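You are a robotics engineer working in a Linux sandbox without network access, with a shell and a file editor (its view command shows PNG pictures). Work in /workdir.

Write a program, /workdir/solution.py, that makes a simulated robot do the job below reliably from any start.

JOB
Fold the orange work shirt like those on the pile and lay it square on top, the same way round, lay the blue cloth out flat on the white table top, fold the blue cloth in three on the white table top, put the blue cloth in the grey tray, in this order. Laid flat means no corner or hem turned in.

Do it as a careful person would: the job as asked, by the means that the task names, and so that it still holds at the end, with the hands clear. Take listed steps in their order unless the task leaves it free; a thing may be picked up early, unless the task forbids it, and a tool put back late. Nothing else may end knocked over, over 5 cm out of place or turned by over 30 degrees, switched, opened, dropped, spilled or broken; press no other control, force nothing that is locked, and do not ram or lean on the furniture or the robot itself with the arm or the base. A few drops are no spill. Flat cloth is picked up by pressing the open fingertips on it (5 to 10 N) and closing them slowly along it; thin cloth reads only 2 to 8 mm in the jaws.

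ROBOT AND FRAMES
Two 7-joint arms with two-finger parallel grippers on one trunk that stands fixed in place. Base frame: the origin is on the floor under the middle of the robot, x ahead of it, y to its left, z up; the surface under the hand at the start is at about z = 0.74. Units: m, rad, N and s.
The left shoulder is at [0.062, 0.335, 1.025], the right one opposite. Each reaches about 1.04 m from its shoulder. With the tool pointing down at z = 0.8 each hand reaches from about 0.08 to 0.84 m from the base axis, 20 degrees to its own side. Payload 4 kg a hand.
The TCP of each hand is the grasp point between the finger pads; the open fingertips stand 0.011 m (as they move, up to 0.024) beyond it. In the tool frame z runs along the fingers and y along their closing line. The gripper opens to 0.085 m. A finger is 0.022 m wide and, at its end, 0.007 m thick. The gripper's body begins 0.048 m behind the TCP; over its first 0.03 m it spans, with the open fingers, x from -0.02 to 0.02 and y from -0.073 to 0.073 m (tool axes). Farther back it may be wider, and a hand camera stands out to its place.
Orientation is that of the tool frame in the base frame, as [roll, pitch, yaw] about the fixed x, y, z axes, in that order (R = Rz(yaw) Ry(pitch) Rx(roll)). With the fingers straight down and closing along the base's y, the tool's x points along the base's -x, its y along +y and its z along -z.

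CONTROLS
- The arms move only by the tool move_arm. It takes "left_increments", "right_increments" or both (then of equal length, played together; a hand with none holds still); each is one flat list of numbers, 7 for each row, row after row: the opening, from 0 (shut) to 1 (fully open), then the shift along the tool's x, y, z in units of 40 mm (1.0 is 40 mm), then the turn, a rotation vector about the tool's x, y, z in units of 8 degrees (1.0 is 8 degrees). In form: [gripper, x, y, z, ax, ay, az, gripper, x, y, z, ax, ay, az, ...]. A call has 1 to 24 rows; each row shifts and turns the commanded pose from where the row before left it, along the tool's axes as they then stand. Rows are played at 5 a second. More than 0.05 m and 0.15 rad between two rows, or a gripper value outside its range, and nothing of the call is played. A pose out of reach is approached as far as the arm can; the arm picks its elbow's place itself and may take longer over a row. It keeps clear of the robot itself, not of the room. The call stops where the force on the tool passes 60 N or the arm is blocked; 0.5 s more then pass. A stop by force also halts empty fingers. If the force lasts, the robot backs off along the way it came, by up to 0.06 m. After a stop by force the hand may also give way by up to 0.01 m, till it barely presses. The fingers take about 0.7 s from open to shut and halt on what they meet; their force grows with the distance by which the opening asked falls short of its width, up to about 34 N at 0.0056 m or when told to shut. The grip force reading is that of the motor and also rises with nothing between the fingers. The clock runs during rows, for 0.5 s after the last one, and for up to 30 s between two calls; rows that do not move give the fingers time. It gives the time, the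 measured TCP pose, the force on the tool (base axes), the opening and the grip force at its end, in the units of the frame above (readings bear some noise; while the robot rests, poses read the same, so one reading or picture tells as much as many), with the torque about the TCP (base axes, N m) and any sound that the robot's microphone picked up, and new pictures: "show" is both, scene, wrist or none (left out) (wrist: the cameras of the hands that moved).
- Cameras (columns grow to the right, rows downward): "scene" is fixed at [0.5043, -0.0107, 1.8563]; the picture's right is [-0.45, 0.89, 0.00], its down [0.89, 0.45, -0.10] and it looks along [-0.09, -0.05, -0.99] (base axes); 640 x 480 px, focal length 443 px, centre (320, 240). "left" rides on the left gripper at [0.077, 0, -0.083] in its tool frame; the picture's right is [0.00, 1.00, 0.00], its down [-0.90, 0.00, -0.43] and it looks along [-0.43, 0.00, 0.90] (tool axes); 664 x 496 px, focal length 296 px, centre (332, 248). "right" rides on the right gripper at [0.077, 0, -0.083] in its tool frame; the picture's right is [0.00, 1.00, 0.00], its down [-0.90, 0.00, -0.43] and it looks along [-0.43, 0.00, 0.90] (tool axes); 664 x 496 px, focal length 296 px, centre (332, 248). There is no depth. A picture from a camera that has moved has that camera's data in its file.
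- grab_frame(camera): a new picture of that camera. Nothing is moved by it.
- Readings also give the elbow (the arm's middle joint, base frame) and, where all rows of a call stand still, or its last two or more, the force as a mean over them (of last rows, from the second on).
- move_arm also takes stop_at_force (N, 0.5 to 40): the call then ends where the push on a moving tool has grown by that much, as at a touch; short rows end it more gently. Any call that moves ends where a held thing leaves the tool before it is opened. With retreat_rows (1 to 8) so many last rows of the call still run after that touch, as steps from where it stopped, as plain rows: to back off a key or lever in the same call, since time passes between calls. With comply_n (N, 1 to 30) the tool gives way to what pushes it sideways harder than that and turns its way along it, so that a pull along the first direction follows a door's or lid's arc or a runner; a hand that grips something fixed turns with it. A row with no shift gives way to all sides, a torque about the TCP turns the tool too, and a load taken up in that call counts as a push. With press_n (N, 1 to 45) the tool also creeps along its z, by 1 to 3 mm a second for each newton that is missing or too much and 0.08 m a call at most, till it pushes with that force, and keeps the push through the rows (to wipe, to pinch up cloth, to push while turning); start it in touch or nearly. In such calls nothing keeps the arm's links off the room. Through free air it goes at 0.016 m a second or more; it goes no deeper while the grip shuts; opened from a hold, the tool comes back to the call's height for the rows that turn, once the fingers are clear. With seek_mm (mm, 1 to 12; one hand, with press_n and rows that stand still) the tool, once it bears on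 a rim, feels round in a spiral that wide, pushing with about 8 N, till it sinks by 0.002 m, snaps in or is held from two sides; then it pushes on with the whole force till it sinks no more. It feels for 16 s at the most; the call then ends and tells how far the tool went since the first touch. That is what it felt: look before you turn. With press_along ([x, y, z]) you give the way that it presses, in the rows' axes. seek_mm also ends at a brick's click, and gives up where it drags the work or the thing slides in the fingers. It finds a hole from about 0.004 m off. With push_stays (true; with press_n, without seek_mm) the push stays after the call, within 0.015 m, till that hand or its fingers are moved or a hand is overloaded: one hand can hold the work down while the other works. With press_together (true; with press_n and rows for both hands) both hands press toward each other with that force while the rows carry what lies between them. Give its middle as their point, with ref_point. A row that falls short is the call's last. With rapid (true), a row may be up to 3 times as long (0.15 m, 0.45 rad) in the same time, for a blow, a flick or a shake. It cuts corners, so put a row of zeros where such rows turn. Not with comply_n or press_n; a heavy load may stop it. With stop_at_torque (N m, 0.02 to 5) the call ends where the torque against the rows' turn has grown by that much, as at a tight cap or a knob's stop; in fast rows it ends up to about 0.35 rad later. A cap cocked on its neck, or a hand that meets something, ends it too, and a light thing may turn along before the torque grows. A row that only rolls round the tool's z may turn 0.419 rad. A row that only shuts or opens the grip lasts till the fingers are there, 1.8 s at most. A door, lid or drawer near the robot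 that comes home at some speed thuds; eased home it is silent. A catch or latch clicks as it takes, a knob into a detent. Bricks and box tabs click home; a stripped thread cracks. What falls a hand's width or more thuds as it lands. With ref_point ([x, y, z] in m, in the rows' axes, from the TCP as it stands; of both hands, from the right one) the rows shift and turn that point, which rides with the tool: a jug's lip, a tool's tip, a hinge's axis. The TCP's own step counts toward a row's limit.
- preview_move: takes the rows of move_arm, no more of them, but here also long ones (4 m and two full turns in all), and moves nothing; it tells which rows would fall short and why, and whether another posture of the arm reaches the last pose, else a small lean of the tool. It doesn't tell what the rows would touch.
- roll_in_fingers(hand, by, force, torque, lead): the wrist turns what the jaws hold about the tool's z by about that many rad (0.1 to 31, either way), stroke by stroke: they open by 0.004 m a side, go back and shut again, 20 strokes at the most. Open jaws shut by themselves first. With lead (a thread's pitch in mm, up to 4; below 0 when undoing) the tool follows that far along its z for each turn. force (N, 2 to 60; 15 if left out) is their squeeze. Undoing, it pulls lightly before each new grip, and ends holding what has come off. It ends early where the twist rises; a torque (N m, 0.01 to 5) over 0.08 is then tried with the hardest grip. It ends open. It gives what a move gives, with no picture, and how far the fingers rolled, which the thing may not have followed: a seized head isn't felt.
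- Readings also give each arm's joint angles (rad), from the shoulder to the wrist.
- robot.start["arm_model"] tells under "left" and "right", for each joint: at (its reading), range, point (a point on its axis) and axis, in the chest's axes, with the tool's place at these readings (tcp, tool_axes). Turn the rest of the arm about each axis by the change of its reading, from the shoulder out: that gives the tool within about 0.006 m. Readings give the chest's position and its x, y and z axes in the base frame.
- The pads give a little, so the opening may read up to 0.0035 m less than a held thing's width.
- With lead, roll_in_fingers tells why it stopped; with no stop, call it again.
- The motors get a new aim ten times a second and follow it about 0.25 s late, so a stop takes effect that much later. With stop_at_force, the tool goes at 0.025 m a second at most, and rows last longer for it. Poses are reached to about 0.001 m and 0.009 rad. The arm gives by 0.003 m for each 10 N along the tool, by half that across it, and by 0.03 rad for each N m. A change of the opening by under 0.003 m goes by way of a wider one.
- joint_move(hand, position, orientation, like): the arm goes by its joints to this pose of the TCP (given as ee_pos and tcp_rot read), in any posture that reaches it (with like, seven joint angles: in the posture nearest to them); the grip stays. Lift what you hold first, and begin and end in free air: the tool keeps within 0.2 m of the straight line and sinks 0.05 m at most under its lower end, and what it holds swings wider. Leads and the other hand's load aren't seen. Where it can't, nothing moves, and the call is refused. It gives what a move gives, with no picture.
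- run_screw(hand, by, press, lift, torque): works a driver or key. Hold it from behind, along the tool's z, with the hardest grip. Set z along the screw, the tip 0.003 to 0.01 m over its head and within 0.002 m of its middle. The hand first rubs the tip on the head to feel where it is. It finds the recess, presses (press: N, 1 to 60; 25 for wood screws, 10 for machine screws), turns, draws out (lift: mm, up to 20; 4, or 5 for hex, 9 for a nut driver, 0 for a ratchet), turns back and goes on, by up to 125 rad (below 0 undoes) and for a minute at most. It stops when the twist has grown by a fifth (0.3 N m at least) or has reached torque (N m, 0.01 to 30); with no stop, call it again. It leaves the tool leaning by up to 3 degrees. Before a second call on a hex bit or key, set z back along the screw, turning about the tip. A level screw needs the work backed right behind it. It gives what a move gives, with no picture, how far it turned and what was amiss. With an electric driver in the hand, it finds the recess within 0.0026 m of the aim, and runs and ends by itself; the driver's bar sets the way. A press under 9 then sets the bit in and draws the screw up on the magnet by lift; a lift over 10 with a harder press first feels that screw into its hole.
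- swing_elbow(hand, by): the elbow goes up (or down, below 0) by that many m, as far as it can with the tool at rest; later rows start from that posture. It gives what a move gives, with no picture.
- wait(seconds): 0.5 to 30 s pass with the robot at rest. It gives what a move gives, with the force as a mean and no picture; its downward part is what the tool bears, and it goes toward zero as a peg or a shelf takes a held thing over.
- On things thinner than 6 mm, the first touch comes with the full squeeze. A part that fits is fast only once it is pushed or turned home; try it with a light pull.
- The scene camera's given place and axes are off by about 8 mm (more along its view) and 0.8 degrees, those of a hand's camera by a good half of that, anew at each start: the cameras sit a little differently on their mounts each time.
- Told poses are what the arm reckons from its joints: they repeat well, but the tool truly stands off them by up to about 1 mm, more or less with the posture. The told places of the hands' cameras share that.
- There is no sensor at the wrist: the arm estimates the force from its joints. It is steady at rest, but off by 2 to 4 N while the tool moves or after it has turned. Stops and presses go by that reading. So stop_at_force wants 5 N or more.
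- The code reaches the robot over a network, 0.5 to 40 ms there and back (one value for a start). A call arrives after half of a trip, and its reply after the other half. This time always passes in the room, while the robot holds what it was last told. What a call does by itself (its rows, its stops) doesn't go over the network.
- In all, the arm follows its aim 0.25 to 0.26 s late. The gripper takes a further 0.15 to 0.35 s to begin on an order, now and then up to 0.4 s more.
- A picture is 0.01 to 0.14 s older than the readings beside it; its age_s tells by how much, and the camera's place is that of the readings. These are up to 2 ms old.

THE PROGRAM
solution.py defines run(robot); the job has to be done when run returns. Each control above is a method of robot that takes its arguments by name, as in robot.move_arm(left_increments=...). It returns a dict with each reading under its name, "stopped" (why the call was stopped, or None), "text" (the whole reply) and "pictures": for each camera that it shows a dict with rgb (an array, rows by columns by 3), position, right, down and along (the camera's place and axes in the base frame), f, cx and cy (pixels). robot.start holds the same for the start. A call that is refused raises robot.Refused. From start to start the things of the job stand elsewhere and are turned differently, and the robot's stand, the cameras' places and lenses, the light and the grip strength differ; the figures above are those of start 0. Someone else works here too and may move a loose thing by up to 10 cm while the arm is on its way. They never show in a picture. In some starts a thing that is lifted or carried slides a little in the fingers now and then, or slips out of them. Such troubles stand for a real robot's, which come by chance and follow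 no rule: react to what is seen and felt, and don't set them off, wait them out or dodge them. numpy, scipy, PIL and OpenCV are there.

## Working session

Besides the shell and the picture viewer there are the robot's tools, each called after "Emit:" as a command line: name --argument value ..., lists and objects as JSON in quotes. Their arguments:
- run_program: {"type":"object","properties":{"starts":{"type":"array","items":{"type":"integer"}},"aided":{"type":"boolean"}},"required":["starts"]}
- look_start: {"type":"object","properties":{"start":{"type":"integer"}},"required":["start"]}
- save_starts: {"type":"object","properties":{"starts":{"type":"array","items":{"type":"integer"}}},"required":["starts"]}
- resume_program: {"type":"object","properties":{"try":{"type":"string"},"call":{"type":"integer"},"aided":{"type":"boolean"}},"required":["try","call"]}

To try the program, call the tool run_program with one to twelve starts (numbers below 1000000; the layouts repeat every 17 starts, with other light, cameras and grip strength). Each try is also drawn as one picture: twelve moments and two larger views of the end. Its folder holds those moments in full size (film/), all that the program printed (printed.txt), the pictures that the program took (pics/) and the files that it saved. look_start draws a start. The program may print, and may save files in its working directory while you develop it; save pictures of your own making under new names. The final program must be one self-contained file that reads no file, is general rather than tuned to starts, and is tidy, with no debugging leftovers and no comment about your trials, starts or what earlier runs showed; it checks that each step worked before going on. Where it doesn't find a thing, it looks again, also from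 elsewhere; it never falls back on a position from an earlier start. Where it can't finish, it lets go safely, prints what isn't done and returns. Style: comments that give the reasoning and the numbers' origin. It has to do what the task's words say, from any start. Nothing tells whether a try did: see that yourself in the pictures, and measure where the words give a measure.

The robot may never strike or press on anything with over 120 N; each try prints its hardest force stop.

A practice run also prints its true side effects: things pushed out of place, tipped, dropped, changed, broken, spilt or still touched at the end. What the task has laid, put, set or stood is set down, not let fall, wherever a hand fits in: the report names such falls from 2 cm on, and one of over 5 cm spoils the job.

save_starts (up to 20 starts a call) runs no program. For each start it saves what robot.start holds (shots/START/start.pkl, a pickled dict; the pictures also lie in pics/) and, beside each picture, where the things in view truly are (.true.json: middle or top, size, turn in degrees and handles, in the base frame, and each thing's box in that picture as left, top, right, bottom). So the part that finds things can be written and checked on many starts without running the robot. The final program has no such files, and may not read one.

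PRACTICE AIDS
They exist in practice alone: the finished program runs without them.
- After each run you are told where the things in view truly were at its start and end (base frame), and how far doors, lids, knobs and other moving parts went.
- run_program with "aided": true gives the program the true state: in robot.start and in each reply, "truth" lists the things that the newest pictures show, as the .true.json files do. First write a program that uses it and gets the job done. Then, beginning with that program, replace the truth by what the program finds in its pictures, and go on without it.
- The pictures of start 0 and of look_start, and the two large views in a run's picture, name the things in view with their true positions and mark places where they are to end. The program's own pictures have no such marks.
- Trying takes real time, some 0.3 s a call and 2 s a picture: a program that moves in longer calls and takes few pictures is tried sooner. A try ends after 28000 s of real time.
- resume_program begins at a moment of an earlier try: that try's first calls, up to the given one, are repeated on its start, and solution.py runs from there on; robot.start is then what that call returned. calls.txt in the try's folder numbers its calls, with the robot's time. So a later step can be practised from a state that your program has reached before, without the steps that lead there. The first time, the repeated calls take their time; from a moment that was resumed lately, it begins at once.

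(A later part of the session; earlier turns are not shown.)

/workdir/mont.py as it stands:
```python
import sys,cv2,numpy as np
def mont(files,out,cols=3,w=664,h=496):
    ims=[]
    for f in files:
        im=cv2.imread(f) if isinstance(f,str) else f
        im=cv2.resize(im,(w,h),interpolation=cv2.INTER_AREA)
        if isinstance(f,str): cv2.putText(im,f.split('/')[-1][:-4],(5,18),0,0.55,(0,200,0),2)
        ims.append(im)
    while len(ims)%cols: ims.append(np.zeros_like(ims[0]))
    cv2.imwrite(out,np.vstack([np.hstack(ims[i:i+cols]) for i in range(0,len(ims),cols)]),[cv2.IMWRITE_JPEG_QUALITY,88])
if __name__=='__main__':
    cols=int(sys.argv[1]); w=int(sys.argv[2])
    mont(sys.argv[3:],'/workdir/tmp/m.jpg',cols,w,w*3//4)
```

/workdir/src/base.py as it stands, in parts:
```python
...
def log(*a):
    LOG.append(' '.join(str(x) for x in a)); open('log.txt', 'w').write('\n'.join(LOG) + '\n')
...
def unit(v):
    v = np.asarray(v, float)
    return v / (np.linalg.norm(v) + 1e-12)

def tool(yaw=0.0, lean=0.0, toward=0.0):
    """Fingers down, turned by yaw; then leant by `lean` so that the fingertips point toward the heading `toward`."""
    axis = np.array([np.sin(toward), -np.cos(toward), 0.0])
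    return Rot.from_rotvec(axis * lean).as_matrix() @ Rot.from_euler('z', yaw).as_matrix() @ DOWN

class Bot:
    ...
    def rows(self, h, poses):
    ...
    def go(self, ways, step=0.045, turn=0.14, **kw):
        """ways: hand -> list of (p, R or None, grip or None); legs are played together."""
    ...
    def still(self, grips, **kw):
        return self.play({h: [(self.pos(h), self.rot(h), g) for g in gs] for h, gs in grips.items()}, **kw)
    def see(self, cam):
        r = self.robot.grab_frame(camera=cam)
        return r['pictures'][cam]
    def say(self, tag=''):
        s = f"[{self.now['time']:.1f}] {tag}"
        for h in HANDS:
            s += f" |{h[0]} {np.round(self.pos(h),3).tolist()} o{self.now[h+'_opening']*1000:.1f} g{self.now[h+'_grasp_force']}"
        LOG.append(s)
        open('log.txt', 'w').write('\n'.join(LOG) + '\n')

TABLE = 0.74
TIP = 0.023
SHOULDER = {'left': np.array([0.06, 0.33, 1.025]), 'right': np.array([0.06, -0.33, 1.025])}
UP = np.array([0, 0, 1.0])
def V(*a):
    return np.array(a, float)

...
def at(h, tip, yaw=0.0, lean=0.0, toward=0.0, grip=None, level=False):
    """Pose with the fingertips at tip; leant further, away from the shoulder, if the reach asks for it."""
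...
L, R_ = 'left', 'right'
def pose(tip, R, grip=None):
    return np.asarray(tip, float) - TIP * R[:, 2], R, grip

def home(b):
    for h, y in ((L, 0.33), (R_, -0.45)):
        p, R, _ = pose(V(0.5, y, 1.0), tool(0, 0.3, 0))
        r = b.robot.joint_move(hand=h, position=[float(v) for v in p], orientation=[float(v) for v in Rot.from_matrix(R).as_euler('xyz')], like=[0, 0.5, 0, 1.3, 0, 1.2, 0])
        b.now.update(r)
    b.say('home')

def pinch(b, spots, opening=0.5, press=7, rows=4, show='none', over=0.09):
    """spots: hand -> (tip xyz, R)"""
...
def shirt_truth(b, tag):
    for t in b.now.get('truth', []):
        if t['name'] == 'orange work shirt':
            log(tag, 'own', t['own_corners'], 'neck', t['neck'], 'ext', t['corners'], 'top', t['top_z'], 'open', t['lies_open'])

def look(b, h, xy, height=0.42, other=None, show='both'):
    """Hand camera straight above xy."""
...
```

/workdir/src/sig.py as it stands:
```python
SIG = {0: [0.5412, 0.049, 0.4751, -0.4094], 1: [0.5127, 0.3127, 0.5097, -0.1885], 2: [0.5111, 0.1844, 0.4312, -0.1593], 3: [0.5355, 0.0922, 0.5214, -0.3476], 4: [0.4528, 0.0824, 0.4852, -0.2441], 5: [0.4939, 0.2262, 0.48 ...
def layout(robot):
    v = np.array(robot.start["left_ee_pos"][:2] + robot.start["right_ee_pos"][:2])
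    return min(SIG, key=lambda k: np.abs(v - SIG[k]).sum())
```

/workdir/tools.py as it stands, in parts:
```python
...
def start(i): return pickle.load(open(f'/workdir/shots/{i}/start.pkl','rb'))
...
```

View /workdir/tmp/m.jpg

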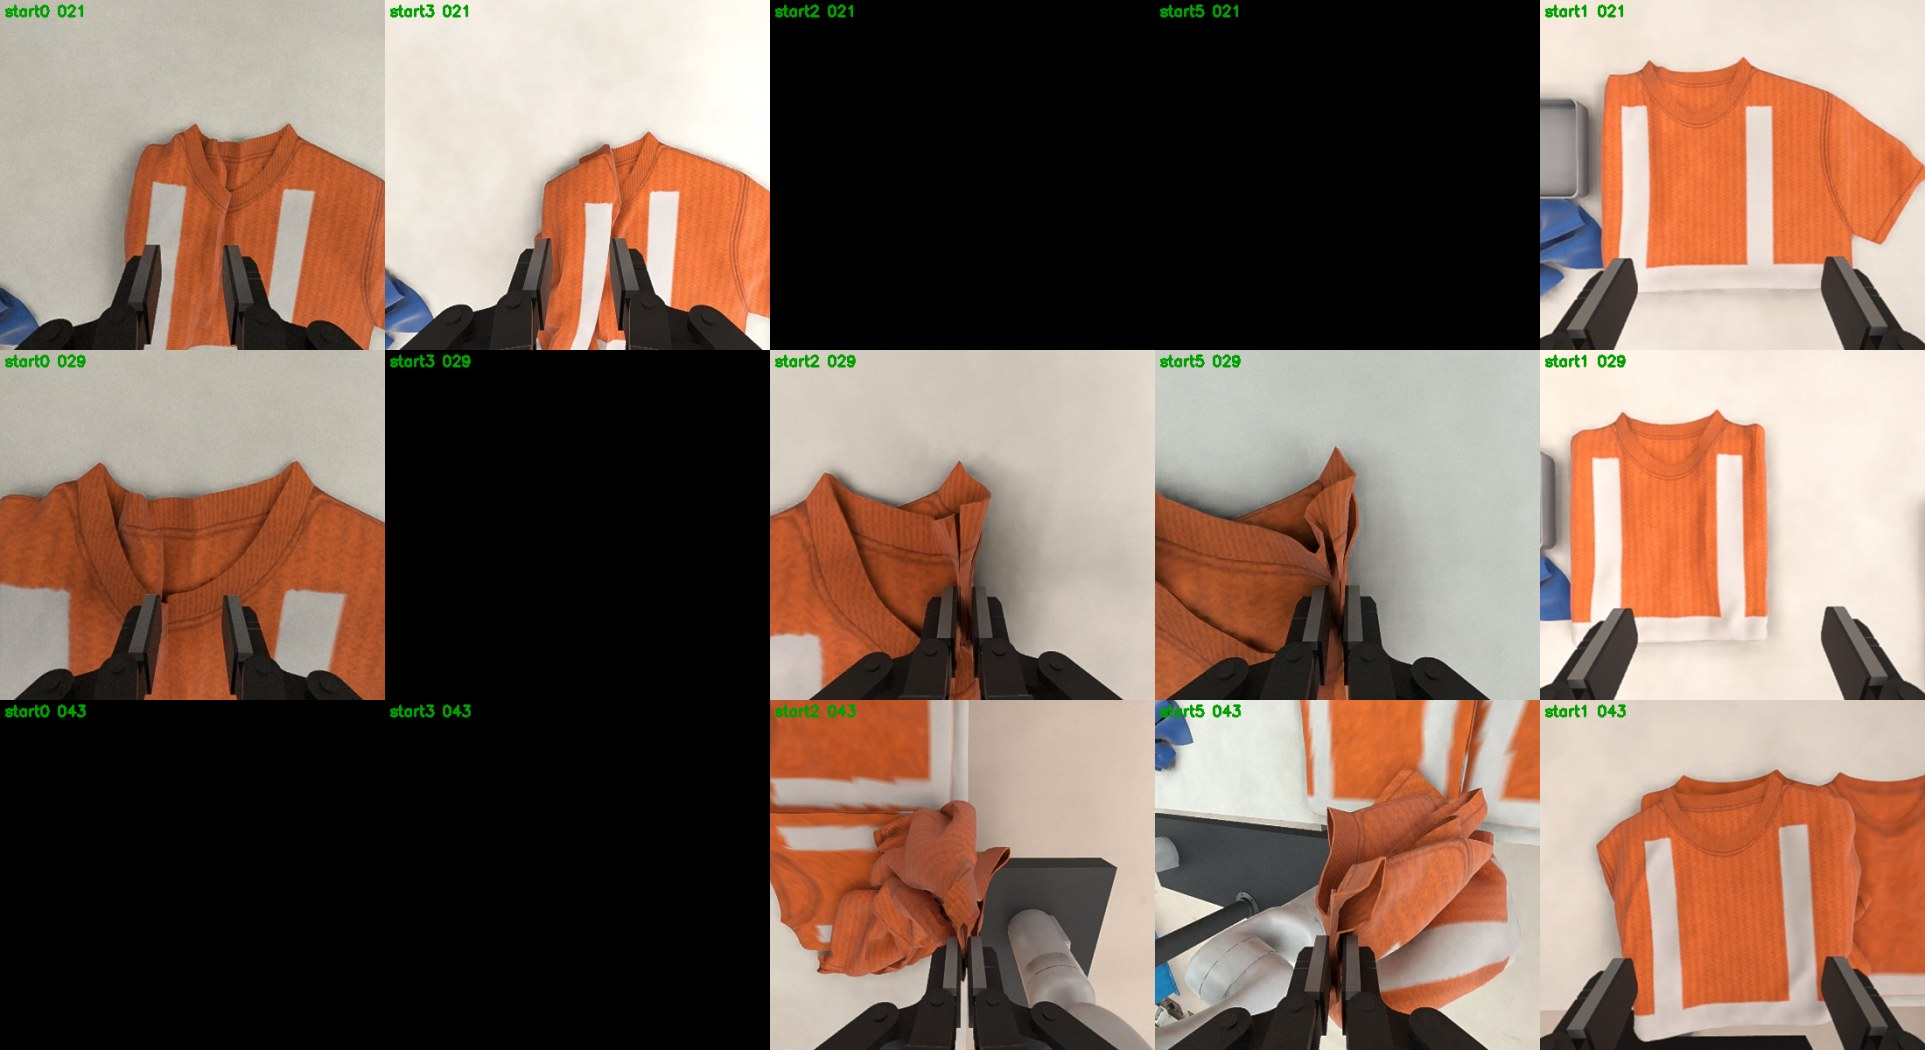

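```bash
cd /workdir && for s in 0 3 2 5; do echo == $s; grep -v "^pushed\|^laid\|^back\| own " runs/007_start$s/log.txt | sed -e "s/\"left joints allow[^\"]*\"//; s/\"right joints allow[^\"]*\"//" | cut -c1-260 | head -22; done
```

```text
== 0
0 A 0.6
[16.8] home |l [0.493, 0.33, 1.022] o85.1 g0.1 |r [0.493, -0.45, 1.021] o85.1 g0.1
[24.0] pinched |l [0.609, -0.138, 0.768] o3.5 g34.1 |r [0.608, -0.548, 0.767] o42.9 g0.0
[28.0] pinched |l [0.609, -0.138, 0.768] o3.5 g34.1 |r [0.61, -0.549, 0.767] o4.0 g33.8
[31.3] seq |l [0.754, -0.134, 1.108] o3.3 g33.7 |r [0.75, -0.548, 1.118] o3.5 g33.7
[35.4] seq |l [0.373, -0.136, 0.781] o3.3 g34.1 |r [0.37, -0.549, 0.786] o3.5 g34.1
[49.5] pinched |l [0.391, -0.208, 0.768] o6.8 g13.1 |r [0.651, -0.207, 0.77] o49.5 g0.0
[53.0] pinched |l [0.391, -0.208, 0.768] o6.8 g12.5 |r [0.652, -0.208, 0.77] o6.4 g20.7
SHORT 0.086 None ['left hand out of reach, approached as far as the arm can: row 7 (row 7: the arm would meet the other arm; short by 0.005 m and 0.0 rad)', , ] [1.101, 1.187, 0.237, 0.206, -0.222, 1.759, -1.051] [0.005, 0.627, -0.124, 1.386, 0.115, 0.937, -0.
[55.0] leg |l [0.389, -0.286, 0.927] o6.8 g12.6 |r [0.649, -0.288, 0.93] o5.9 g20.0
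SHORT 0.274 None ['left hand out of reach, approached as far as the arm can: row 1 (row 1: the arm would meet the other arm; short by 0.016 m and 0.0 rad)', , ] [1.087, 1.236, 0.236, 0.08, -0.229, 1.833, -1.068] [-0.014, 0.613, -0.127, 1.356, 0.11, 0.979, -0.1
[55.8] leg |l [0.39, -0.288, 0.931] o6.8 g12.5 |r [0.65, -0.298, 0.946] o6.4 g20.7
SHORT 0.6 None ['left hand out of reach, approached as far as the arm can: row 1 (row 1: joint 4 at its end (1 is at the shoulder); short by 0.029 m and 0.0 rad)', , ] [1.084, 1.243, 0.234, 0.024, -0.23, 1.874, -1.077] [-0.014, 0.579, -0.129, 1.281, 0.101, 1.0
SHORT 0.12 None ['left hand out of reach, approached as far as the arm can: row 3 (row 3: the arm would meet the other arm; short by 0.016 m and 0.052 rad)', , ] [1.281, 1.175, 0.351, 0.412, -0.079, 1.464, -1.157] [-0.166, 0.688, -0.239, 1.449, 0.204, 0.827, -
[64.0] pinched |l [0.384, -0.33, 0.875] o0.0 g25.5 |r [0.65, -0.343, 0.886] o60.1 g0.0
[67.6] pinched |l [0.384, -0.33, 0.875] o0.0 g25.6 |r [0.65, -0.343, 0.871] o0.0 g25.2
SHORT 0.233 None ['left hand out of reach, approached as far as the arm can: row 1 (row 1: the arm would meet the other arm; short by 0.01 m and 0.035 rad)', , ] [1.311, 1.145, 0.363, 0.546, -0.059, 1.36, -1.168] [-0.295, 0.777, -0.538, 1.466, 0.524, 0.834, -0
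[69.3] leg |l [0.383, -0.325, 0.87] o0.0 g25.6 |r [0.65, -0.324, 0.862] o0.0 g25.4
[73.3] leg |l [0.38, -0.353, 0.776] o0.0 g25.2 |r [0.65, -0.353, 0.778] o0.0 g25.6
SHORT 0.696 None ['left hand out of reach, approached as far as the arm can: row 1 (row 1: the arm would meet the other arm; short by 0.013 m and 0.0 rad)', , ] [1.393, 1.274, 0.412, 0.536, 0.031, 1.23, -1.295] [-0.342, 0.841, -0.52, 1.503, 0.572, 0.74, -0.387
[80.4] behind |l [0.38, -0.352, 0.802] o29.9 g0.0 |r [0.445, -0.967, 0.782] o84.7 g0.0
[83.5] pushed |l [0.38, -0.352, 0.802] o29.9 g0.1 |r [0.446, -0.679, 0.779] o84.7 g0.2
== 3
3 B 0.5
[15.4] home |l [0.493, 0.33, 1.021] o85.1 g0.1 |r [0.493, -0.45, 1.022] o85.1 g0.0
[27.0] pinched |l [0.608, -0.089, 0.768] o2.4 g17.5 |r [0.608, -0.501, 0.767] o43.1 g0.0
[30.6] pinched |l [0.608, -0.089, 0.768] o2.4 g17.4 |r [0.609, -0.501, 0.766] o4.4 g20.9
[34.7] seq |l [0.756, -0.082, 1.109] o2.4 g17.4 |r [0.754, -0.498, 1.117] o4.0 g19.8
[39.6] seq |l [0.37, -0.089, 0.781] o2.4 g17.2 |r [0.37, -0.5, 0.785] o3.5 g32.8
[48.6] pinched |l [0.392, -0.159, 0.768] o5.3 g32.5 |r [0.65, -0.157, 0.768] o42.9 g0.5
[52.6] pinched |l [0.392, -0.159, 0.768] o5.3 g33.4 |r [0.651, -0.157, 0.77] o7.3 g18.5
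SHORT 0.069 None ['left hand out of reach, approached as far as the arm can: row 8 (row 8: the arm would meet the other arm; short by 0.011 m and 0.0 rad)', , ] [1.122, 0.988, 0.281, 0.613, -0.236, 1.569, -0.96] [0.068, 0.618, -0.138, 1.319, 0.134, 1.016, -0.2
[54.9] leg |l [0.39, -0.245, 0.941] o4.8 g32.7 |r [0.65, -0.252, 0.954] o6.8 g18.8
SHORT 0.291 None ['left hand out of reach, approached as far as the arm can: row 1 (row 1: the arm would meet the other arm; short by 0.02 m and 0.0 rad)', , ] [1.122, 0.993, 0.281, 0.588, -0.236, 1.587, -0.965] [0.054, 0.611, -0.143, 1.306, 0.131, 1.037, -0.2
[55.7] leg |l [0.389, -0.247, 0.945] o4.8 g33.0 |r [0.651, -0.257, 0.962] o6.8 g18.4
SHORT 0.558 None ['left hand out of reach, approached as far as the arm can: row 1 (row 1: the arm would meet the other arm; short by 0.024 m and 0.0 rad)', , ] [1.117, 0.995, 0.279, 0.531, -0.236, 1.641, -0.974] [0.054, 0.583, -0.145, 1.222, 0.122, 1.148, -0.
[67.4] pinched |l [0.39, -0.309, 0.769] o3.3 g4.9 |r [0.651, -0.308, 0.771] o42.5 g0.5
[75.1] pinched |l [0.39, -0.309, 0.769] o3.3 g5.0 |r [0.652, -0.307, 0.77] o3.5 g5.8
SHORT 0.009 None [, ] [1.079, 0.562, 0.284, 1.271, -0.124, 1.309, -0.803] [0.37, 0.71, -0.129, 1.0, 0.18, 1.265, -0.501]
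[78.2] leg |l [0.39, -0.088, 0.994] o2.0 g32.6 |r [0.651, -0.087, 0.998] o3.5 g5.6
[81.3] leg |l [0.388, -0.304, 0.779] o2.0 g32.7 |r [0.65, -0.304, 0.779] o3.5 g5.9
[91.9] behind |l [0.443, 0.304, 1.024] o29.9 g0.1 |r [0.448, -0.92, 0.782] o85.1 g0.0
[95.0] pushed |l [0.443, 0.304, 1.024] o29.9 g0.0 |r [0.444, -0.63, 0.78] o85.1 g0.0
[107.1] pinched |l [0.39, -0.09, 0.768] o3.5 g32.7 |r [0.389, -0.222, 0.769] o68.4 g0.5
[111.4] pinched |l [0.39, -0.09, 0.768] o3.5 g33.0 |r [0.389, -0.221, 0.773] o8.8 g22.8
== 2
2 C 0.7
[15.1] home |l [0.493, 0.33, 1.022] o85.3 g0.1 |r [0.493, -0.45, 1.022] o85.3 g0.1
[26.2] pinched |l [0.558, -0.038, 0.767] o2.9 g9.3 |r [0.558, -0.45, 0.767] o43.2 g0.0
[30.1] pinched |l [0.558, -0.038, 0.767] o2.9 g9.5 |r [0.56, -0.45, 0.766] o4.1 g27.8
[33.8] seq |l [0.753, -0.033, 1.111] o2.3 g8.9 |r [0.752, -0.45, 1.117] o4.1 g26.8
[37.9] seq |l [0.369, -0.035, 0.783] o2.3 g8.8 |r [0.369, -0.45, 0.786] o4.1 g26.2
[47.8] pinched |l [0.392, -0.11, 0.768] o6.1 g26.8 |r [0.649, -0.106, 0.77] o60.0 g0.1
[56.0] pinched |l [0.392, -0.11, 0.768] o6.1 g27.1 |r [0.652, -0.106, 0.77] o7.5 g13.1
SHORT 0.069 None ['left hand out of reach, approached as far as the arm can: row 8 (row 8: the arm would meet the other arm; short by 0.011 m and 0.0 rad)', , ] [1.136, 0.84, 0.319, 0.925, -0.237, 1.412, -0.885] [0.173, 0.639, -0.12, 1.293, 0.15, 1.03, -0.33]
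[58.1] leg |l [0.39, -0.194, 0.942] o6.1 g27.3 |r [0.648, -0.202, 0.95] o7.2 g10.6
SHORT 0.292 None ['left hand out of reach, approached as far as the arm can: row 1 (row 1: the arm would meet the other arm; short by 0.016 m and 0.0 rad)', , ] [1.134, 0.85, 0.319, 0.88, -0.237, 1.447, -0.892] [0.155, 0.63, -0.126, 1.271, 0.141, 1.056, -0.309
[58.8] leg |l [0.39, -0.199, 0.949] o6.1 g26.7 |r [0.651, -0.208, 0.962] o7.2 g11.0
SHORT 0.51 None ['left hand out of reach, approached as far as the arm can: row 1 (row 1: the arm would meet the other arm; short by 0.031 m and 0.0 rad)', , ] [1.133, 0.845, 0.319, 0.86, -0.236, 1.471, -0.895] [0.159, 0.602, -0.127, 1.187, 0.133, 1.166, -0.29
[71.1] pinched |l [0.391, -0.261, 0.769] o7.5 g10.9 |r [0.651, -0.258, 0.769] o60.0 g0.1
[80.4] pinched |l [0.391, -0.261, 0.769] o7.5 g11.2 |r [0.653, -0.258, 0.77] o8.1 g10.7
[84.7] leg |l [0.392, -0.036, 0.998] o7.2 g10.2 |r [0.652, -0.04, 0.996] o7.5 g8.9
[87.7] leg |l [0.389, -0.254, 0.778] o7.2 g10.3 |r [0.65, -0.251, 0.779] o7.5 g9.5
[97.4] behind |l [0.446, 0.305, 1.02] o29.9 g0.1 |r [0.396, -0.87, 0.782] o85.3 g0.0
[100.5] pushed |l [0.446, 0.305, 1.02] o29.9 g0.0 |r [0.395, -0.58, 0.781] o85.3 g0.0
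SHORT 0.004 stopped in row 7 (left hand): the held thing left the tool; the commanded pose is now the measured one [, 'stopped in row 7 (left hand): the held thing left the tool; the commanded pose is now the measured one'] [-0.204, 1.408, -0.97, 1.044, 0.199,
[112.5] pinched |l [0.685, 0.011, 0.764] o16.8 g0.0 |r [0.683, -0.225, 0.766] o67.9 g1.0
[120.6] pinched |l [0.685, 0.011, 0.764] o16.8 g0.1 |r [0.685, -0.224, 0.772] o3.2 g9.6
== 5
5 D 0.6
[15.7] home |l [0.493, 0.33, 1.022] o85.1 g0.0 |r [0.493, -0.45, 1.022] o85.1 g0.1
[22.8] pinched |l [0.558, 0.012, 0.768] o4.0 g19.7 |r [0.557, -0.401, 0.767] o42.9 g0.0
[26.9] pinched |l [0.558, 0.012, 0.768] o4.0 g19.8 |r [0.559, -0.4, 0.767] o4.4 g19.4
[30.4] seq |l [0.758, 0.014, 1.111] o4.0 g19.6 |r [0.752, -0.398, 1.118] o4.0 g19.9
[34.6] seq |l [0.369, 0.014, 0.782] o4.0 g19.6 |r [0.37, -0.399, 0.784] o4.0 g19.8
[47.9] pinched |l [0.391, -0.059, 0.768] o7.9 g8.5 |r [0.651, -0.058, 0.768] o50.8 g0.2
[56.6] pinched |l [0.391, -0.058, 0.768] o7.9 g8.5 |r [0.651, -0.058, 0.77] o6.8 g9.5
SHORT 0.052 None ['left hand out of reach, approached as far as the arm can: row 9 (row 9: the arm would meet the other arm; short by 0.022 m and 0.0 rad)', , ] [1.14, 0.744, 0.375, 1.079, -0.258, 1.368, -0.806] [0.22, 0.641, -0.157, 1.204, 0.178, 1.115, -0.39
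[59.0] leg |l [0.391, -0.152, 0.957] o7.7 g8.1 |r [0.648, -0.164, 0.978] o6.8 g8.7
SHORT 0.291 None ['left hand out of reach, approached as far as the arm can: row 1 (row 1: the arm would meet the other arm; short by 0.005 m and 0.0 rad)', , ] [1.141, 0.745, 0.375, 1.07, -0.258, 1.375, -0.81] [0.237, 0.663, -0.148, 1.211, 0.183, 1.089, -0.42
[59.9] leg |l [0.39, -0.154, 0.958] o7.7 g7.4 |r [0.651, -0.157, 0.963] o6.8 g9.3
SHORT 0.466 None ['left hand out of reach, approached as far as the arm can: row 1 (row 1: the arm would meet the other arm; short by 0.036 m and 0.0 rad)', , ] [1.14, 0.742, 0.374, 1.061, -0.257, 1.386, -0.806] [0.239, 0.635, -0.152, 1.127, 0.175, 1.197, -0.4
[71.7] pinched |l [0.39, -0.209, 0.769] o7.9 g8.9 |r [0.65, -0.208, 0.769] o51.3 g0.6
[79.4] pinched |l [0.39, -0.209, 0.769] o7.9 g9.3 |r [0.651, -0.208, 0.771] o7.3 g7.1
[82.5] leg |l [0.389, 0.013, 1.0] o7.7 g8.4 |r [0.65, 0.012, 1.001] o7.3 g6.7
[85.5] leg |l [0.391, -0.203, 0.778] o7.7 g8.8 |r [0.651, -0.203, 0.778] o7.3 g6.4
[94.4] behind |l [0.444, 0.305, 1.022] o29.7 g0.0 |r [0.395, -0.82, 0.782] o85.1 g0.0
[97.7] pushed |l [0.444, 0.305, 1.022] o29.7 g0.1 |r [0.395, -0.53, 0.78] o85.1 g0.1
[108.9] pinched |l [0.671, 0.081, 0.771] o0.0 g14.6 |r [0.67, -0.212, 0.781] o68.4 g0.0
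[117.3] pinched |l [0.671, 0.081, 0.771] o0.0 g14.5 |r [0.671, -0.21, 0.768] o6.4 g15.6
[121.4] seq |l [0.4, 0.08, 1.15] o0.0 g14.4 |r [0.399, -0.21, 1.147] o5.5 g14.4
```

```bash
cd /workdir && python mont.py 4 500 runs/007_start1/pics/0{36_left,38_right,39_scene,39_left,39_right,40_scene,41_scene,43_scene}.png
```

```text
(no output)
```

View /workdir/tmp/m.jpg

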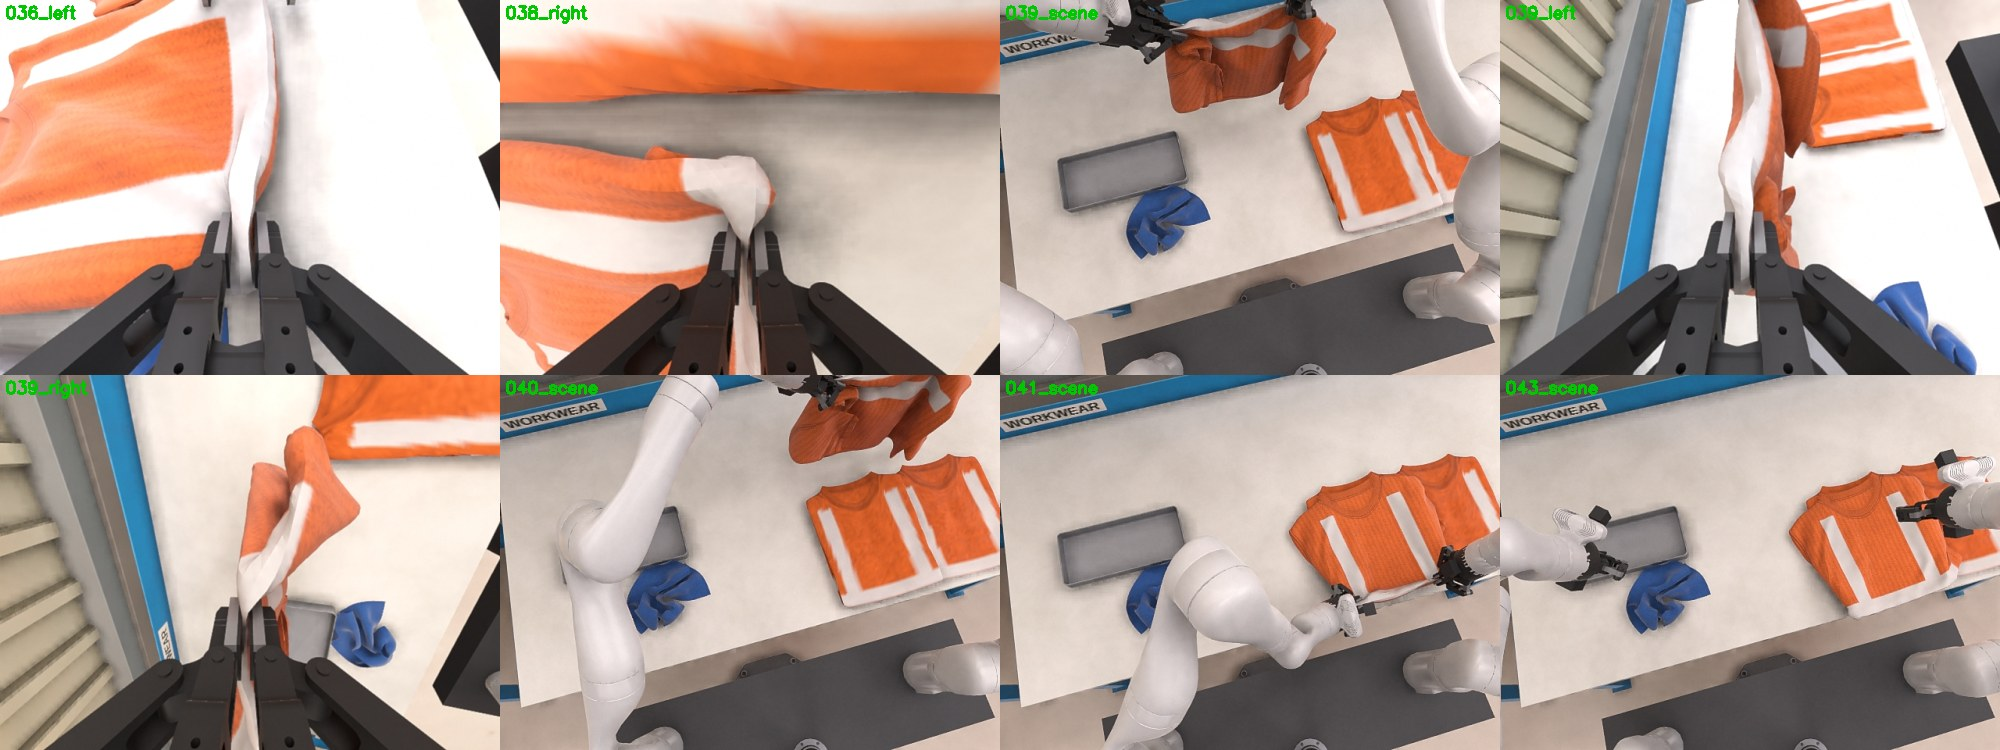

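```bash
cd /workdir && cat > src/e6p.py <<'EOF'
Z = TABLE; Y = V(0, 1, 0); X = V(1, 0, 0); H = np.pi / 2
def lean2(fwd, side, yaw=0.0):
    """fingertips toward +x by fwd, then toward +y by side"""
    return Rot.from_rotvec(X * side).as_matrix() @ Rot.from_rotvec(-Y * fwd).as_matrix() @ tool(yaw)
class Pv(Bot):
    def play(self, paths, **kw):
        if not self.dry: return Bot.play(self, paths, **kw)
        args = {h + '_increments': self.rows(h, p[:24]) for h, p in paths.items()}
        r = self.robot.preview_move(**args)
        return len(paths[L]), r['text'][:230].replace('\n', ' ')
def run(robot):
    b = Pv(robot); b.dry = False
    t0 = time.time()
    home(b)
    yc = -0.2
    for pn in (0.3, 0.2):
      for line, n in ((yc + 0.115, -Y), (yc - 0.115, Y)):
        for wx in (0.39, 0.33):
            f = -np.arcsin((wx - pn - 0.025) / 0.333)
            near, far = V(pn + 0.025, line, 0.785), V(pn + 0.29, line, 0.785)
            b.dry = False
            r = b.go({L: [pose(near, lean2(f, 0), 0.3)], R_: [pose(far, lean2(f, 0), 0.3)]})
            log('==', pn, line, wx, round(f, 2), r, b.now['left_elbow'], b.now['right_elbow'])
            b.dry = True
            for sl in ((0, -0.5, -0.8, -1.1) if n[1] < 0 else (0, -0.3)):
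                for sr in (0, 0.5):
                    path = [(0.06, 0.08, 0.6), (0.2, 0.24, 1), (0.18, 0.2, 1), (0.01, 0.04, 0.5), (-0.037, 0.015, 0.3)]
                    r = b.go({L: [pose(near + n * s + UP * z, lean2(f, sl * k)) for s, z, k in path], R_: [pose(far + n * s + UP * z, lean2(f, sr * k)) for s, z, k in path]}, step=0.049, turn=0.148)
                    log(sl, sr, r)
    log('real', time.time() - t0)
EOF
cat src/base.py src/e6p.py > solution.py
```

```text
(no output)
```

Emit:
run_program --starts '[13]'

```text
start 13: the program ran to its end; ended at 32 s after 58 calls; force stops 0; side effects: none; picture: runs/008_start13/film.png
truly, at the start (base frame, m): orange work shirt middle [0.595, -0.35, 0.742], its own corners (two of the hem, then the upper outer ends) [[0.228, -0.101, 0.742], [0.228, -0.599, 0.742], [0.777, -0.712, 0.741], [0.777, 0.012, 0.741]], the middle of its top edge [0.909, -0.35, 0.742], 100% lying open; blue cloth middle [0.369, 0.057, 0.753], its own corners [[0.287, 0.132, 0.742], [0.334, 0.055, 0.741], [0.346, -0.066, 0.741], [0.502, 0.037, 0.741]], 43% lying open; white table top top [0.58, -0.35, 0.74], turned -90.0 degrees; wash tray top [0.71, 0.276, 0.744], turned 180.0 degrees
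truly, at the end (base frame, m): orange work shirt middle [0.595, -0.35, 0.742], its own corners (two of the hem, then the upper outer ends) [[0.228, -0.101, 0.742], [0.228, -0.599, 0.742], [0.777, -0.712, 0.741], [0.777, 0.012, 0.741]], the middle of its top edge [0.909, -0.35, 0.742], 100% lying open; blue cloth middle [0.369, 0.057, 0.753], its own corners [[0.287, 0.132, 0.742], [0.334, 0.055, 0.741], [0.346, -0.066, 0.741], [0.502, 0.037, 0.741]], 43% lying open; white table top top [0.58, -0.35, 0.74], turned -90.0 degrees; wash tray top [0.71, 0.276, 0.744], turned 180.0 degrees
```

```bash
cd /workdir && sed -e "s/\"left joints allow[^\"]*\"//; s/\"right joints allow[^\"]*\"//" runs/008_start13/log.txt | cut -c1-200
```

```text
[14.6] home |l [0.493, 0.33, 1.022] o85.3 g0.0 |r [0.493, -0.45, 1.022] o85.3 g0.0
== 0.3 -0.085 0.39 -0.2 None [0.3218, 0.1549, 1.304] [0.404, -0.224, 1.2432]
0 0 (16, 'left hand would fall short: row 5, 6, 7, 8 (row 5: the arm would meet the other arm; short by 0.017 m and 0.0 rad; another posture of the arm reaches the last pose)')
0 0.5 (16, 'left hand would fall short: row 8 (row 8: joint 4, 6 at its end (1 is at the shoulder); short by 0.042 m and 0.0 rad; another posture of the arm reaches the last pose)')
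-0.5 0 (16, 'every row is in reach')
-0.5 0.5 (16, 'every row is in reach')
-0.8 0 (17, 'every row is in reach')
-0.8 0.5 (17, 'every row is in reach')
-1.1 0 (18, 'every row is in reach')
-1.1 0.5 (18, 'every row is in reach')
== 0.3 -0.085 0.33 -0.02 None [0.2789, 0.14, 1.33] [0.3709, -0.2221, 1.287]
0 0 (16, 'left hand would fall short: row 6, 7, 8 (row 6: the arm would meet the other arm; short by 0.005 m and 0.0 rad; another posture of the arm reaches the last pose)')
0 0.5 (16, 'left hand would fall short: row 8 (row 8: joint 4 at its end (1 is at the shoulder); short by 0.015 m and 0.0 rad; another posture of the arm reaches the last pose)')
-0.5 0 (16, 'every row is in reach')
-0.5 0.5 (16, 'every row is in reach')
-0.8 0 (17, 'every row is in reach')
-0.8 0.5 (17, 'every row is in reach')
-1.1 0 (18, 'every row is in reach')
-1.1 0.5 (18, 'every row is in reach')
== 0.3 -0.315 0.39 -0.2 None [0.2692, -0.024, 1.1161] [0.3909, -0.3529, 1.2829]
0 0 (16, 'left hand would fall short: row 5, 15, 16 (row 5: the arm would meet the other arm; short by 0.023 m and 0.0 rad; no clear posture reaches the last pose from here; it does with the tool turn
0 0.5 (16, 'left hand would fall short: row 15, 16 (row 15: joint 4 at its end (1 is at the shoulder); short by 0.011 m and 0.0 rad; no clear posture reaches the last pose from here; it does with the 
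-0.3 0 (16, 'every row is in reach')
-0.3 0.5 (16, 'every row is in reach')
== 0.3 -0.315 0.33 -0.02 None [0.2491, -0.017, 1.169] [0.358, -0.3552, 1.3198]
0 0 (16, 'left hand would fall short: row 16 (row 16: joint 4 at its end (1 is at the shoulder); short by 0.005 m and 0.0 rad; no clear posture reaches the last pose from here; it does with the tool t
0 0.5 (16, 'left hand would fall short: row 16 (row 16: joint 4 at its end (1 is at the shoulder); short by 0.005 m and 0.0 rad; no clear posture reaches the last pose from here; it does with the tool
-0.3 0 (16, 'every row is in reach')
-0.3 0.5 (16, 'every row is in reach')
== 0.2 -0.085 0.39 -0.52 None [0.3601, 0.161, 1.267] [0.4158, -0.2251, 1.2231]
0 0 (16, 'left hand would fall short: row 6, 7, 8 (row 6: the arm would meet the other arm; short by 0.025 m and 0.0 rad; another posture of the arm reaches the last pose)')
0 0.5 (16, 'left hand would fall short: row 8 (row 8: joint 6 at its end (1 is at the shoulder); short by 0.026 m and 0.0 rad; another posture of the arm reaches the last pose)')
-0.5 0 (16, 'every row is in reach')
-0.5 0.5 (16, 'every row is in reach')
-0.8 0 (17, 'every row is in reach')
-0.8 0.5 (17, 'every row is in reach')
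-1.1 0 (18, 'every row is in reach')
-1.1 0.5 (18, 'every row is in reach')
== 0.2 -0.085 0.33 -0.32 None [0.313, 0.151, 1.3089] [0.379, -0.2249, 1.2781]
0 0 (16, 'left hand would fall short: row 7, 8 (row 7: the arm would meet the other arm; short by 0.028 m and 0.0 rad; another posture of the arm reaches the last pose)')
0 0.5 (16, 'left hand would fall short: row 8 (row 8: joint 6 at its end (1 is at the shoulder); short by 0.01 m and 0.0 rad; another posture of the arm reaches the last pose)')
-0.5 0 (16, 'every row is in reach')
-0.5 0.5 (16, 'every row is in reach')
-0.8 0 (17, 'every row is in reach')
-0.8 0.5 (17, 'every row is in reach')
-1.1 0 (18, 'every row is in reach')
-1.1 0.5 (18, 'every row is in reach')
== 0.2 -0.315 0.39 -0.52 None [0.2781, -0.023, 1.0969] [0.4051, -0.3561, 1.2642]
0 0 (16, 'left hand would fall short: row 16 (row 16: joint 4 at its end (1 is at the shoulder); short by 0.029 m and 0.0 rad; no clear posture reaches the last pose from here; it does with the tool t
0 0.5 (16, 'left hand would fall short: row 15, 16 (row 15: joint 4 at its end (1 is at the shoulder); short by 0.004 m and 0.0 rad; no clear posture reaches the last pose from here; it does with the 
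-0.3 0 (16, 'right hand would fall short: row 8 (row 8: joint 6 at its end (1 is at the shoulder); short by 0.01 m and 0.017 rad; another posture of the arm reaches the last pose)')
-0.3 0.5 (16, 'every row is in reach')
== 0.2 -0.315 0.33 -0.32 None [0.2618, -0.0128, 1.1609] [0.367, -0.3571, 1.3108]
0 0 (16, 'every row is in reach')
0 0.5 (16, 'every row is in reach')
-0.3 0 (16, 'every row is in reach')
-0.3 0.5 (16, 'every row is in reach')
real 49.723100423812866
```

```bash
cd /workdir && python -c "
import json
for t in json.load(open('shots/1/pics/000_scene.true.json'))['things']: print(t)
" | cut -c1-420; cat > src/e6.py <<'EOF'
Z = TABLE; Y = V(0, 1, 0); X = V(1, 0, 0); H = np.pi / 2
def lean2(fwd, side, yaw=0.0):
    return Rot.from_rotvec(X * side).as_matrix() @ Rot.from_rotvec(-Y * fwd).as_matrix() @ tool(yaw)
def pile_truth(b, tag):
    for t in b.now.get('truth', []):
        if 'folded' in t['name']:
            log(tag, [v for k, v in t.items() if k not in ('name', 'box', 'size')])
def fit(h, tip, R0, grip=None):
    out = tip - SHOULDER[h]
    axis = unit(np.cross(-UP, out))
    span = lambda R: np.linalg.norm(tip - (0.31 + TIP) * R[:, 2] - SHOULDER[h])
    sign = -1 if span(R0) < 0.28 else 1
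    for a in np.arange(0, 1.5, 0.02):
        R = Rot.from_rotvec(axis * a * sign).as_matrix() @ R0
        if 0.28 <= span(R) <= 0.715:
            break
    return tip - TIP * R[:, 2], R, grip
def snap(b, tag):
    for cam in ('right',):
        p = b.see(cam)
        cv2.imwrite(f'{tag}.png', p['rgb'][:, :, ::-1])
        import json; json.dump({k: np.asarray(v).tolist() for k, v in p.items() if k != 'rgb'}, open(f'{tag}.json', 'w'))
def side_fold(b, near, far, n, path, opening, sl):
    f = -np.arcsin((0.33 - near[0]) / 0.333)
    pinch(b, {L: (near, lean2(f, 0)), R_: (far, lean2(f, 0))}, show='none', opening=opening, over=0.06)
    for leg in path:
        b.go({L: [pose(near + n * s + UP * z, lean2(f, sl * k)) for s, z, k in leg], R_: [pose(far + n * s + UP * z, lean2(f, 0.3 * k)) for s, z, k in leg]}, step=0.03, show='scene')
        b.say('leg')
    b.still({L: [0.35], R_: [0.35]})

def run(robot):
    b = Bot(robot)
    T = {t['name']: t for t in robot.start['truth']}
    sh = T['orange work shirt']; hx = sh['own_corners'][0][0]; cy = sh['neck'][1]
    k = layout(robot)
    op, ins = {0: (.5, .028), 13: (.4, .022), 15: (.5, .028), 2: (.6, .032)}[k]
    log(k, op, ins)
    t0 = time.time()
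    park = pose(V(0.45, 0.3, 1.0), tool(-0.7, 0.3, -0.7))
    home(b)
    RL, RR = tool(-H, 0.6, -H), tool(-H)
    def seq(ws, RR=RR, **kw):
        b.go({L: [fit(L, V(a, y + 0.2, Z + z), RL) for a, y, z in ws], R_: [fit(R_, V(a, y - 0.2, Z + z), RR) for a, y, z in ws]}, step=0.035, **kw); b.say('seq')
    x = hx + 0.325
    pinch(b, {L: (V(x, cy + 0.2, Z), RL), R_: (V(x, cy - 0.2, Z), RR)}, opening=0.5)
    yp = min(cy, -0.23); xp = hx + 0.40
    seq([(x + 0.08, cy, 0.2), (hx + 0.56, yp, 0.33)], show='scene')
    seq([(hx + 0.56, yp, 0.17), (xp + 0.03, yp, 0.035), (xp, yp, 0.015)])
    b.still({L: [0.4], R_: [0.4]})
    look(b, R_, (xp + 0.05, yp - 0.05), other=park, show='none'); snap(b, 'parked')
    px, py = hx + 0.168, cy - 0.443
    yc = -0.2
    P = lambda y, z, lean=0.0: at(R_, V(px, y, Z + z - 0.012), -H, lean, -H, 1.0, level=True)
    b.go({R_: [P(py - 0.18, 0.14), P(py - 0.18, 0.02)]}); b.say('behind')
    b.go({R_: [P(py - 0.18, 0.006), P(py - 0.15, 0.006), P(yc - 0.007 - 0.143 - 0.011, 0.006)]}, step=0.03, show='wrist'); b.say('pushed')
    b.go({R_: [P(yc - 0.18, 0.01)]})
    look(b, R_, (px + 0.03, yc), show='wrist'); pile_truth(b, 'pushed'); snap(b, 'pushed')
    pinch(b, {L: (V(xp + 0.005, yp + 0.2, Z), RL), R_: (V(xp + 0.005, yp - 0.2, Z), RR)}, opening=0.6, show='wrist')
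    pn, pf = hx - 0.027, hx + 0.345
    yn = yc + 0.143 - ins - 0.137
    seq([(xp + 0.08, yp, 0.2), (xp + 0.08, yp, 0.43), (pf + 0.02, yn, 0.43)], show='scene')
    RR2 = lean2(0, 0.6, -H)
    seq([(pf + 0.02, yn, 0.40), (pf - 0.02, yn, 0.375), (pn + 0.055, yn, 0.09), (pn + 0.005, yn, 0.06)], RR=RR2)
    b.still({L: [0.4], R_: [0.4]})
    look(b, R_, (px, yc), other=park, show='wrist'); shirt_truth(b, 'half'); pile_truth(b, 'half'); snap(b, 'half')
    zp = Z + 0.04
    e = -(ins + 0.009)
    yl = yc + 0.143 - ins
    side_fold(b, V(pn + 0.028, yl, zp), V(pn + 0.29, yl, zp), -Y,
              [[(0.06, 0.08, .6), (0.2, 0.24, 1)], [(0.18, 0.2, 1), (e + 0.045, 0.04, .5), (e, 0.015, .3)]], op, -0.6)
    look(b, R_, (px, yc), other=park, show='wrist'); shirt_truth(b, 'left'); pile_truth(b, 'left'); snap(b, 'left')
    e = -(ins - 0.011)
    yr = yc - 0.143 + ins
    side_fold(b, V(pn + 0.028, yr, zp), V(pn + 0.29, yr, zp), Y,
              [[(0.07, 0.08, .6), (0.21, 0.24, 1)], [(0.19, 0.2, 1), (e + 0.04, 0.04, .5), (e, 0.015, .3)]], op, -0.3)
    look(b, R_, (px, yc), other=park, show='wrist'); shirt_truth(b, 'right'); pile_truth(b, 'right'); snap(b, 'right')
    b.go({R_: [P(yc + 0.19, 0.16, 0.45), P(yc + 0.175, 0.02, 0.45)]}, show='wrist')
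    b.go({R_: [P(yc + 0.175, 0.008, 0.45), P(py + 0.15, 0.008, 0.45)]}, step=0.03, show='wrist'); b.say('back')
    b.go({R_: [P(py + 0.18, 0.02, 0.45)]})
    look(b, R_, (px, py), show='wrist'); shirt_truth(b, 'back'); pile_truth(b, 'back'); snap(b, 'back')
    log('real', time.time() - t0)
EOF
cat src/base.py src/sig.py src/e6.py > solution.py
cat > sheet.py <<'EOF'
import sys,cv2,numpy as np,glob
# sheet.py run tags... : one row per start
run=sys.argv[1]; w=int(sys.argv[2]); rows=[]
for d in sorted(glob.glob(f'/workdir/runs/{run}*')):
    r=[]
    for t in sys.argv[3:]:
        im=cv2.imread(f'{d}/{t}.png'); im=np.zeros((496,664,3),'u1') if im is None else im
        im=cv2.resize(im[10:430,60:604],(w,w*420//544),interpolation=cv2.INTER_AREA)
        cv2.putText(im,d.split('_')[-1]+' '+t,(4,14),0,0.45,(0,140,0),1); r.append(im)
    rows.append(np.hstack(r))
cv2.imwrite('/workdir/tmp/m.jpg',np.vstack(rows),[1,88])
EOF
cat > lg.sh <<'EOF'
#!/bin/bash
sed -e "s/\"left joints allow[^\"]*\"//; s/\"right joints allow[^\"]*\"//; s/hand out of reach, approached as far as the arm can//; s/(1 is at the shoulder)//" "$1" | cut -c1-${2:-200}
EOF
chmod +x lg.sh
```

```text
{'name': 'orange work shirt', 'centre': [0.645, -0.15, 0.742], 'corners': [[0.818, 0.222, 0.742], [0.278, 0.099, 0.742], [0.278, -0.399, 0.742], [0.818, -0.522, 0.742]], 'top_z': 0.747, 'own_corners': [[0.278, 0.099, 0.742], [0.278, -0.399, 0.742], [0.827, -0.512, 0.741], [0.827, 0.212, 0.741]], 'lies_open': 1.0, 'neck': [0.959, -0.15, 0.742], 'box': [186, 16, 530, 330]}
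{'name': 'blue cloth', 'centre': [0.418, 0.257, 0.754], 'corners': [[0.416, 0.355, 0.744], [0.337, 0.332, 0.742], [0.396, 0.134, 0.741], [0.504, 0.202, 0.756]], 'top_z': 0.794, 'own_corners': [[0.337, 0.332, 0.742], [0.384, 0.255, 0.741], [0.396, 0.134, 0.741], [0.492, 0.234, 0.787]], 'lies_open': 0.39, 'box': [161, 237, 270, 332]}
{'name': 'white table top', 'top': [0.63, -0.15, 0.74], 'size': [1.58, 0.76], 'yaw': -90.0}
{'name': 'wash tray', 'top': [0.58, 0.33, 0.744], 'size': [0.324, 0.144], 'yaw': -90.0}
{'name': 'grey tray', 'centre': [0.58, 0.33, 0.757], 'size': [0.33, 0.15, 0.035], 'yaw': -90.0, 'tilt': 0, 'foot_top_z': [0.74, 0.775], 'box': [73, 167, 242, 273]}
```

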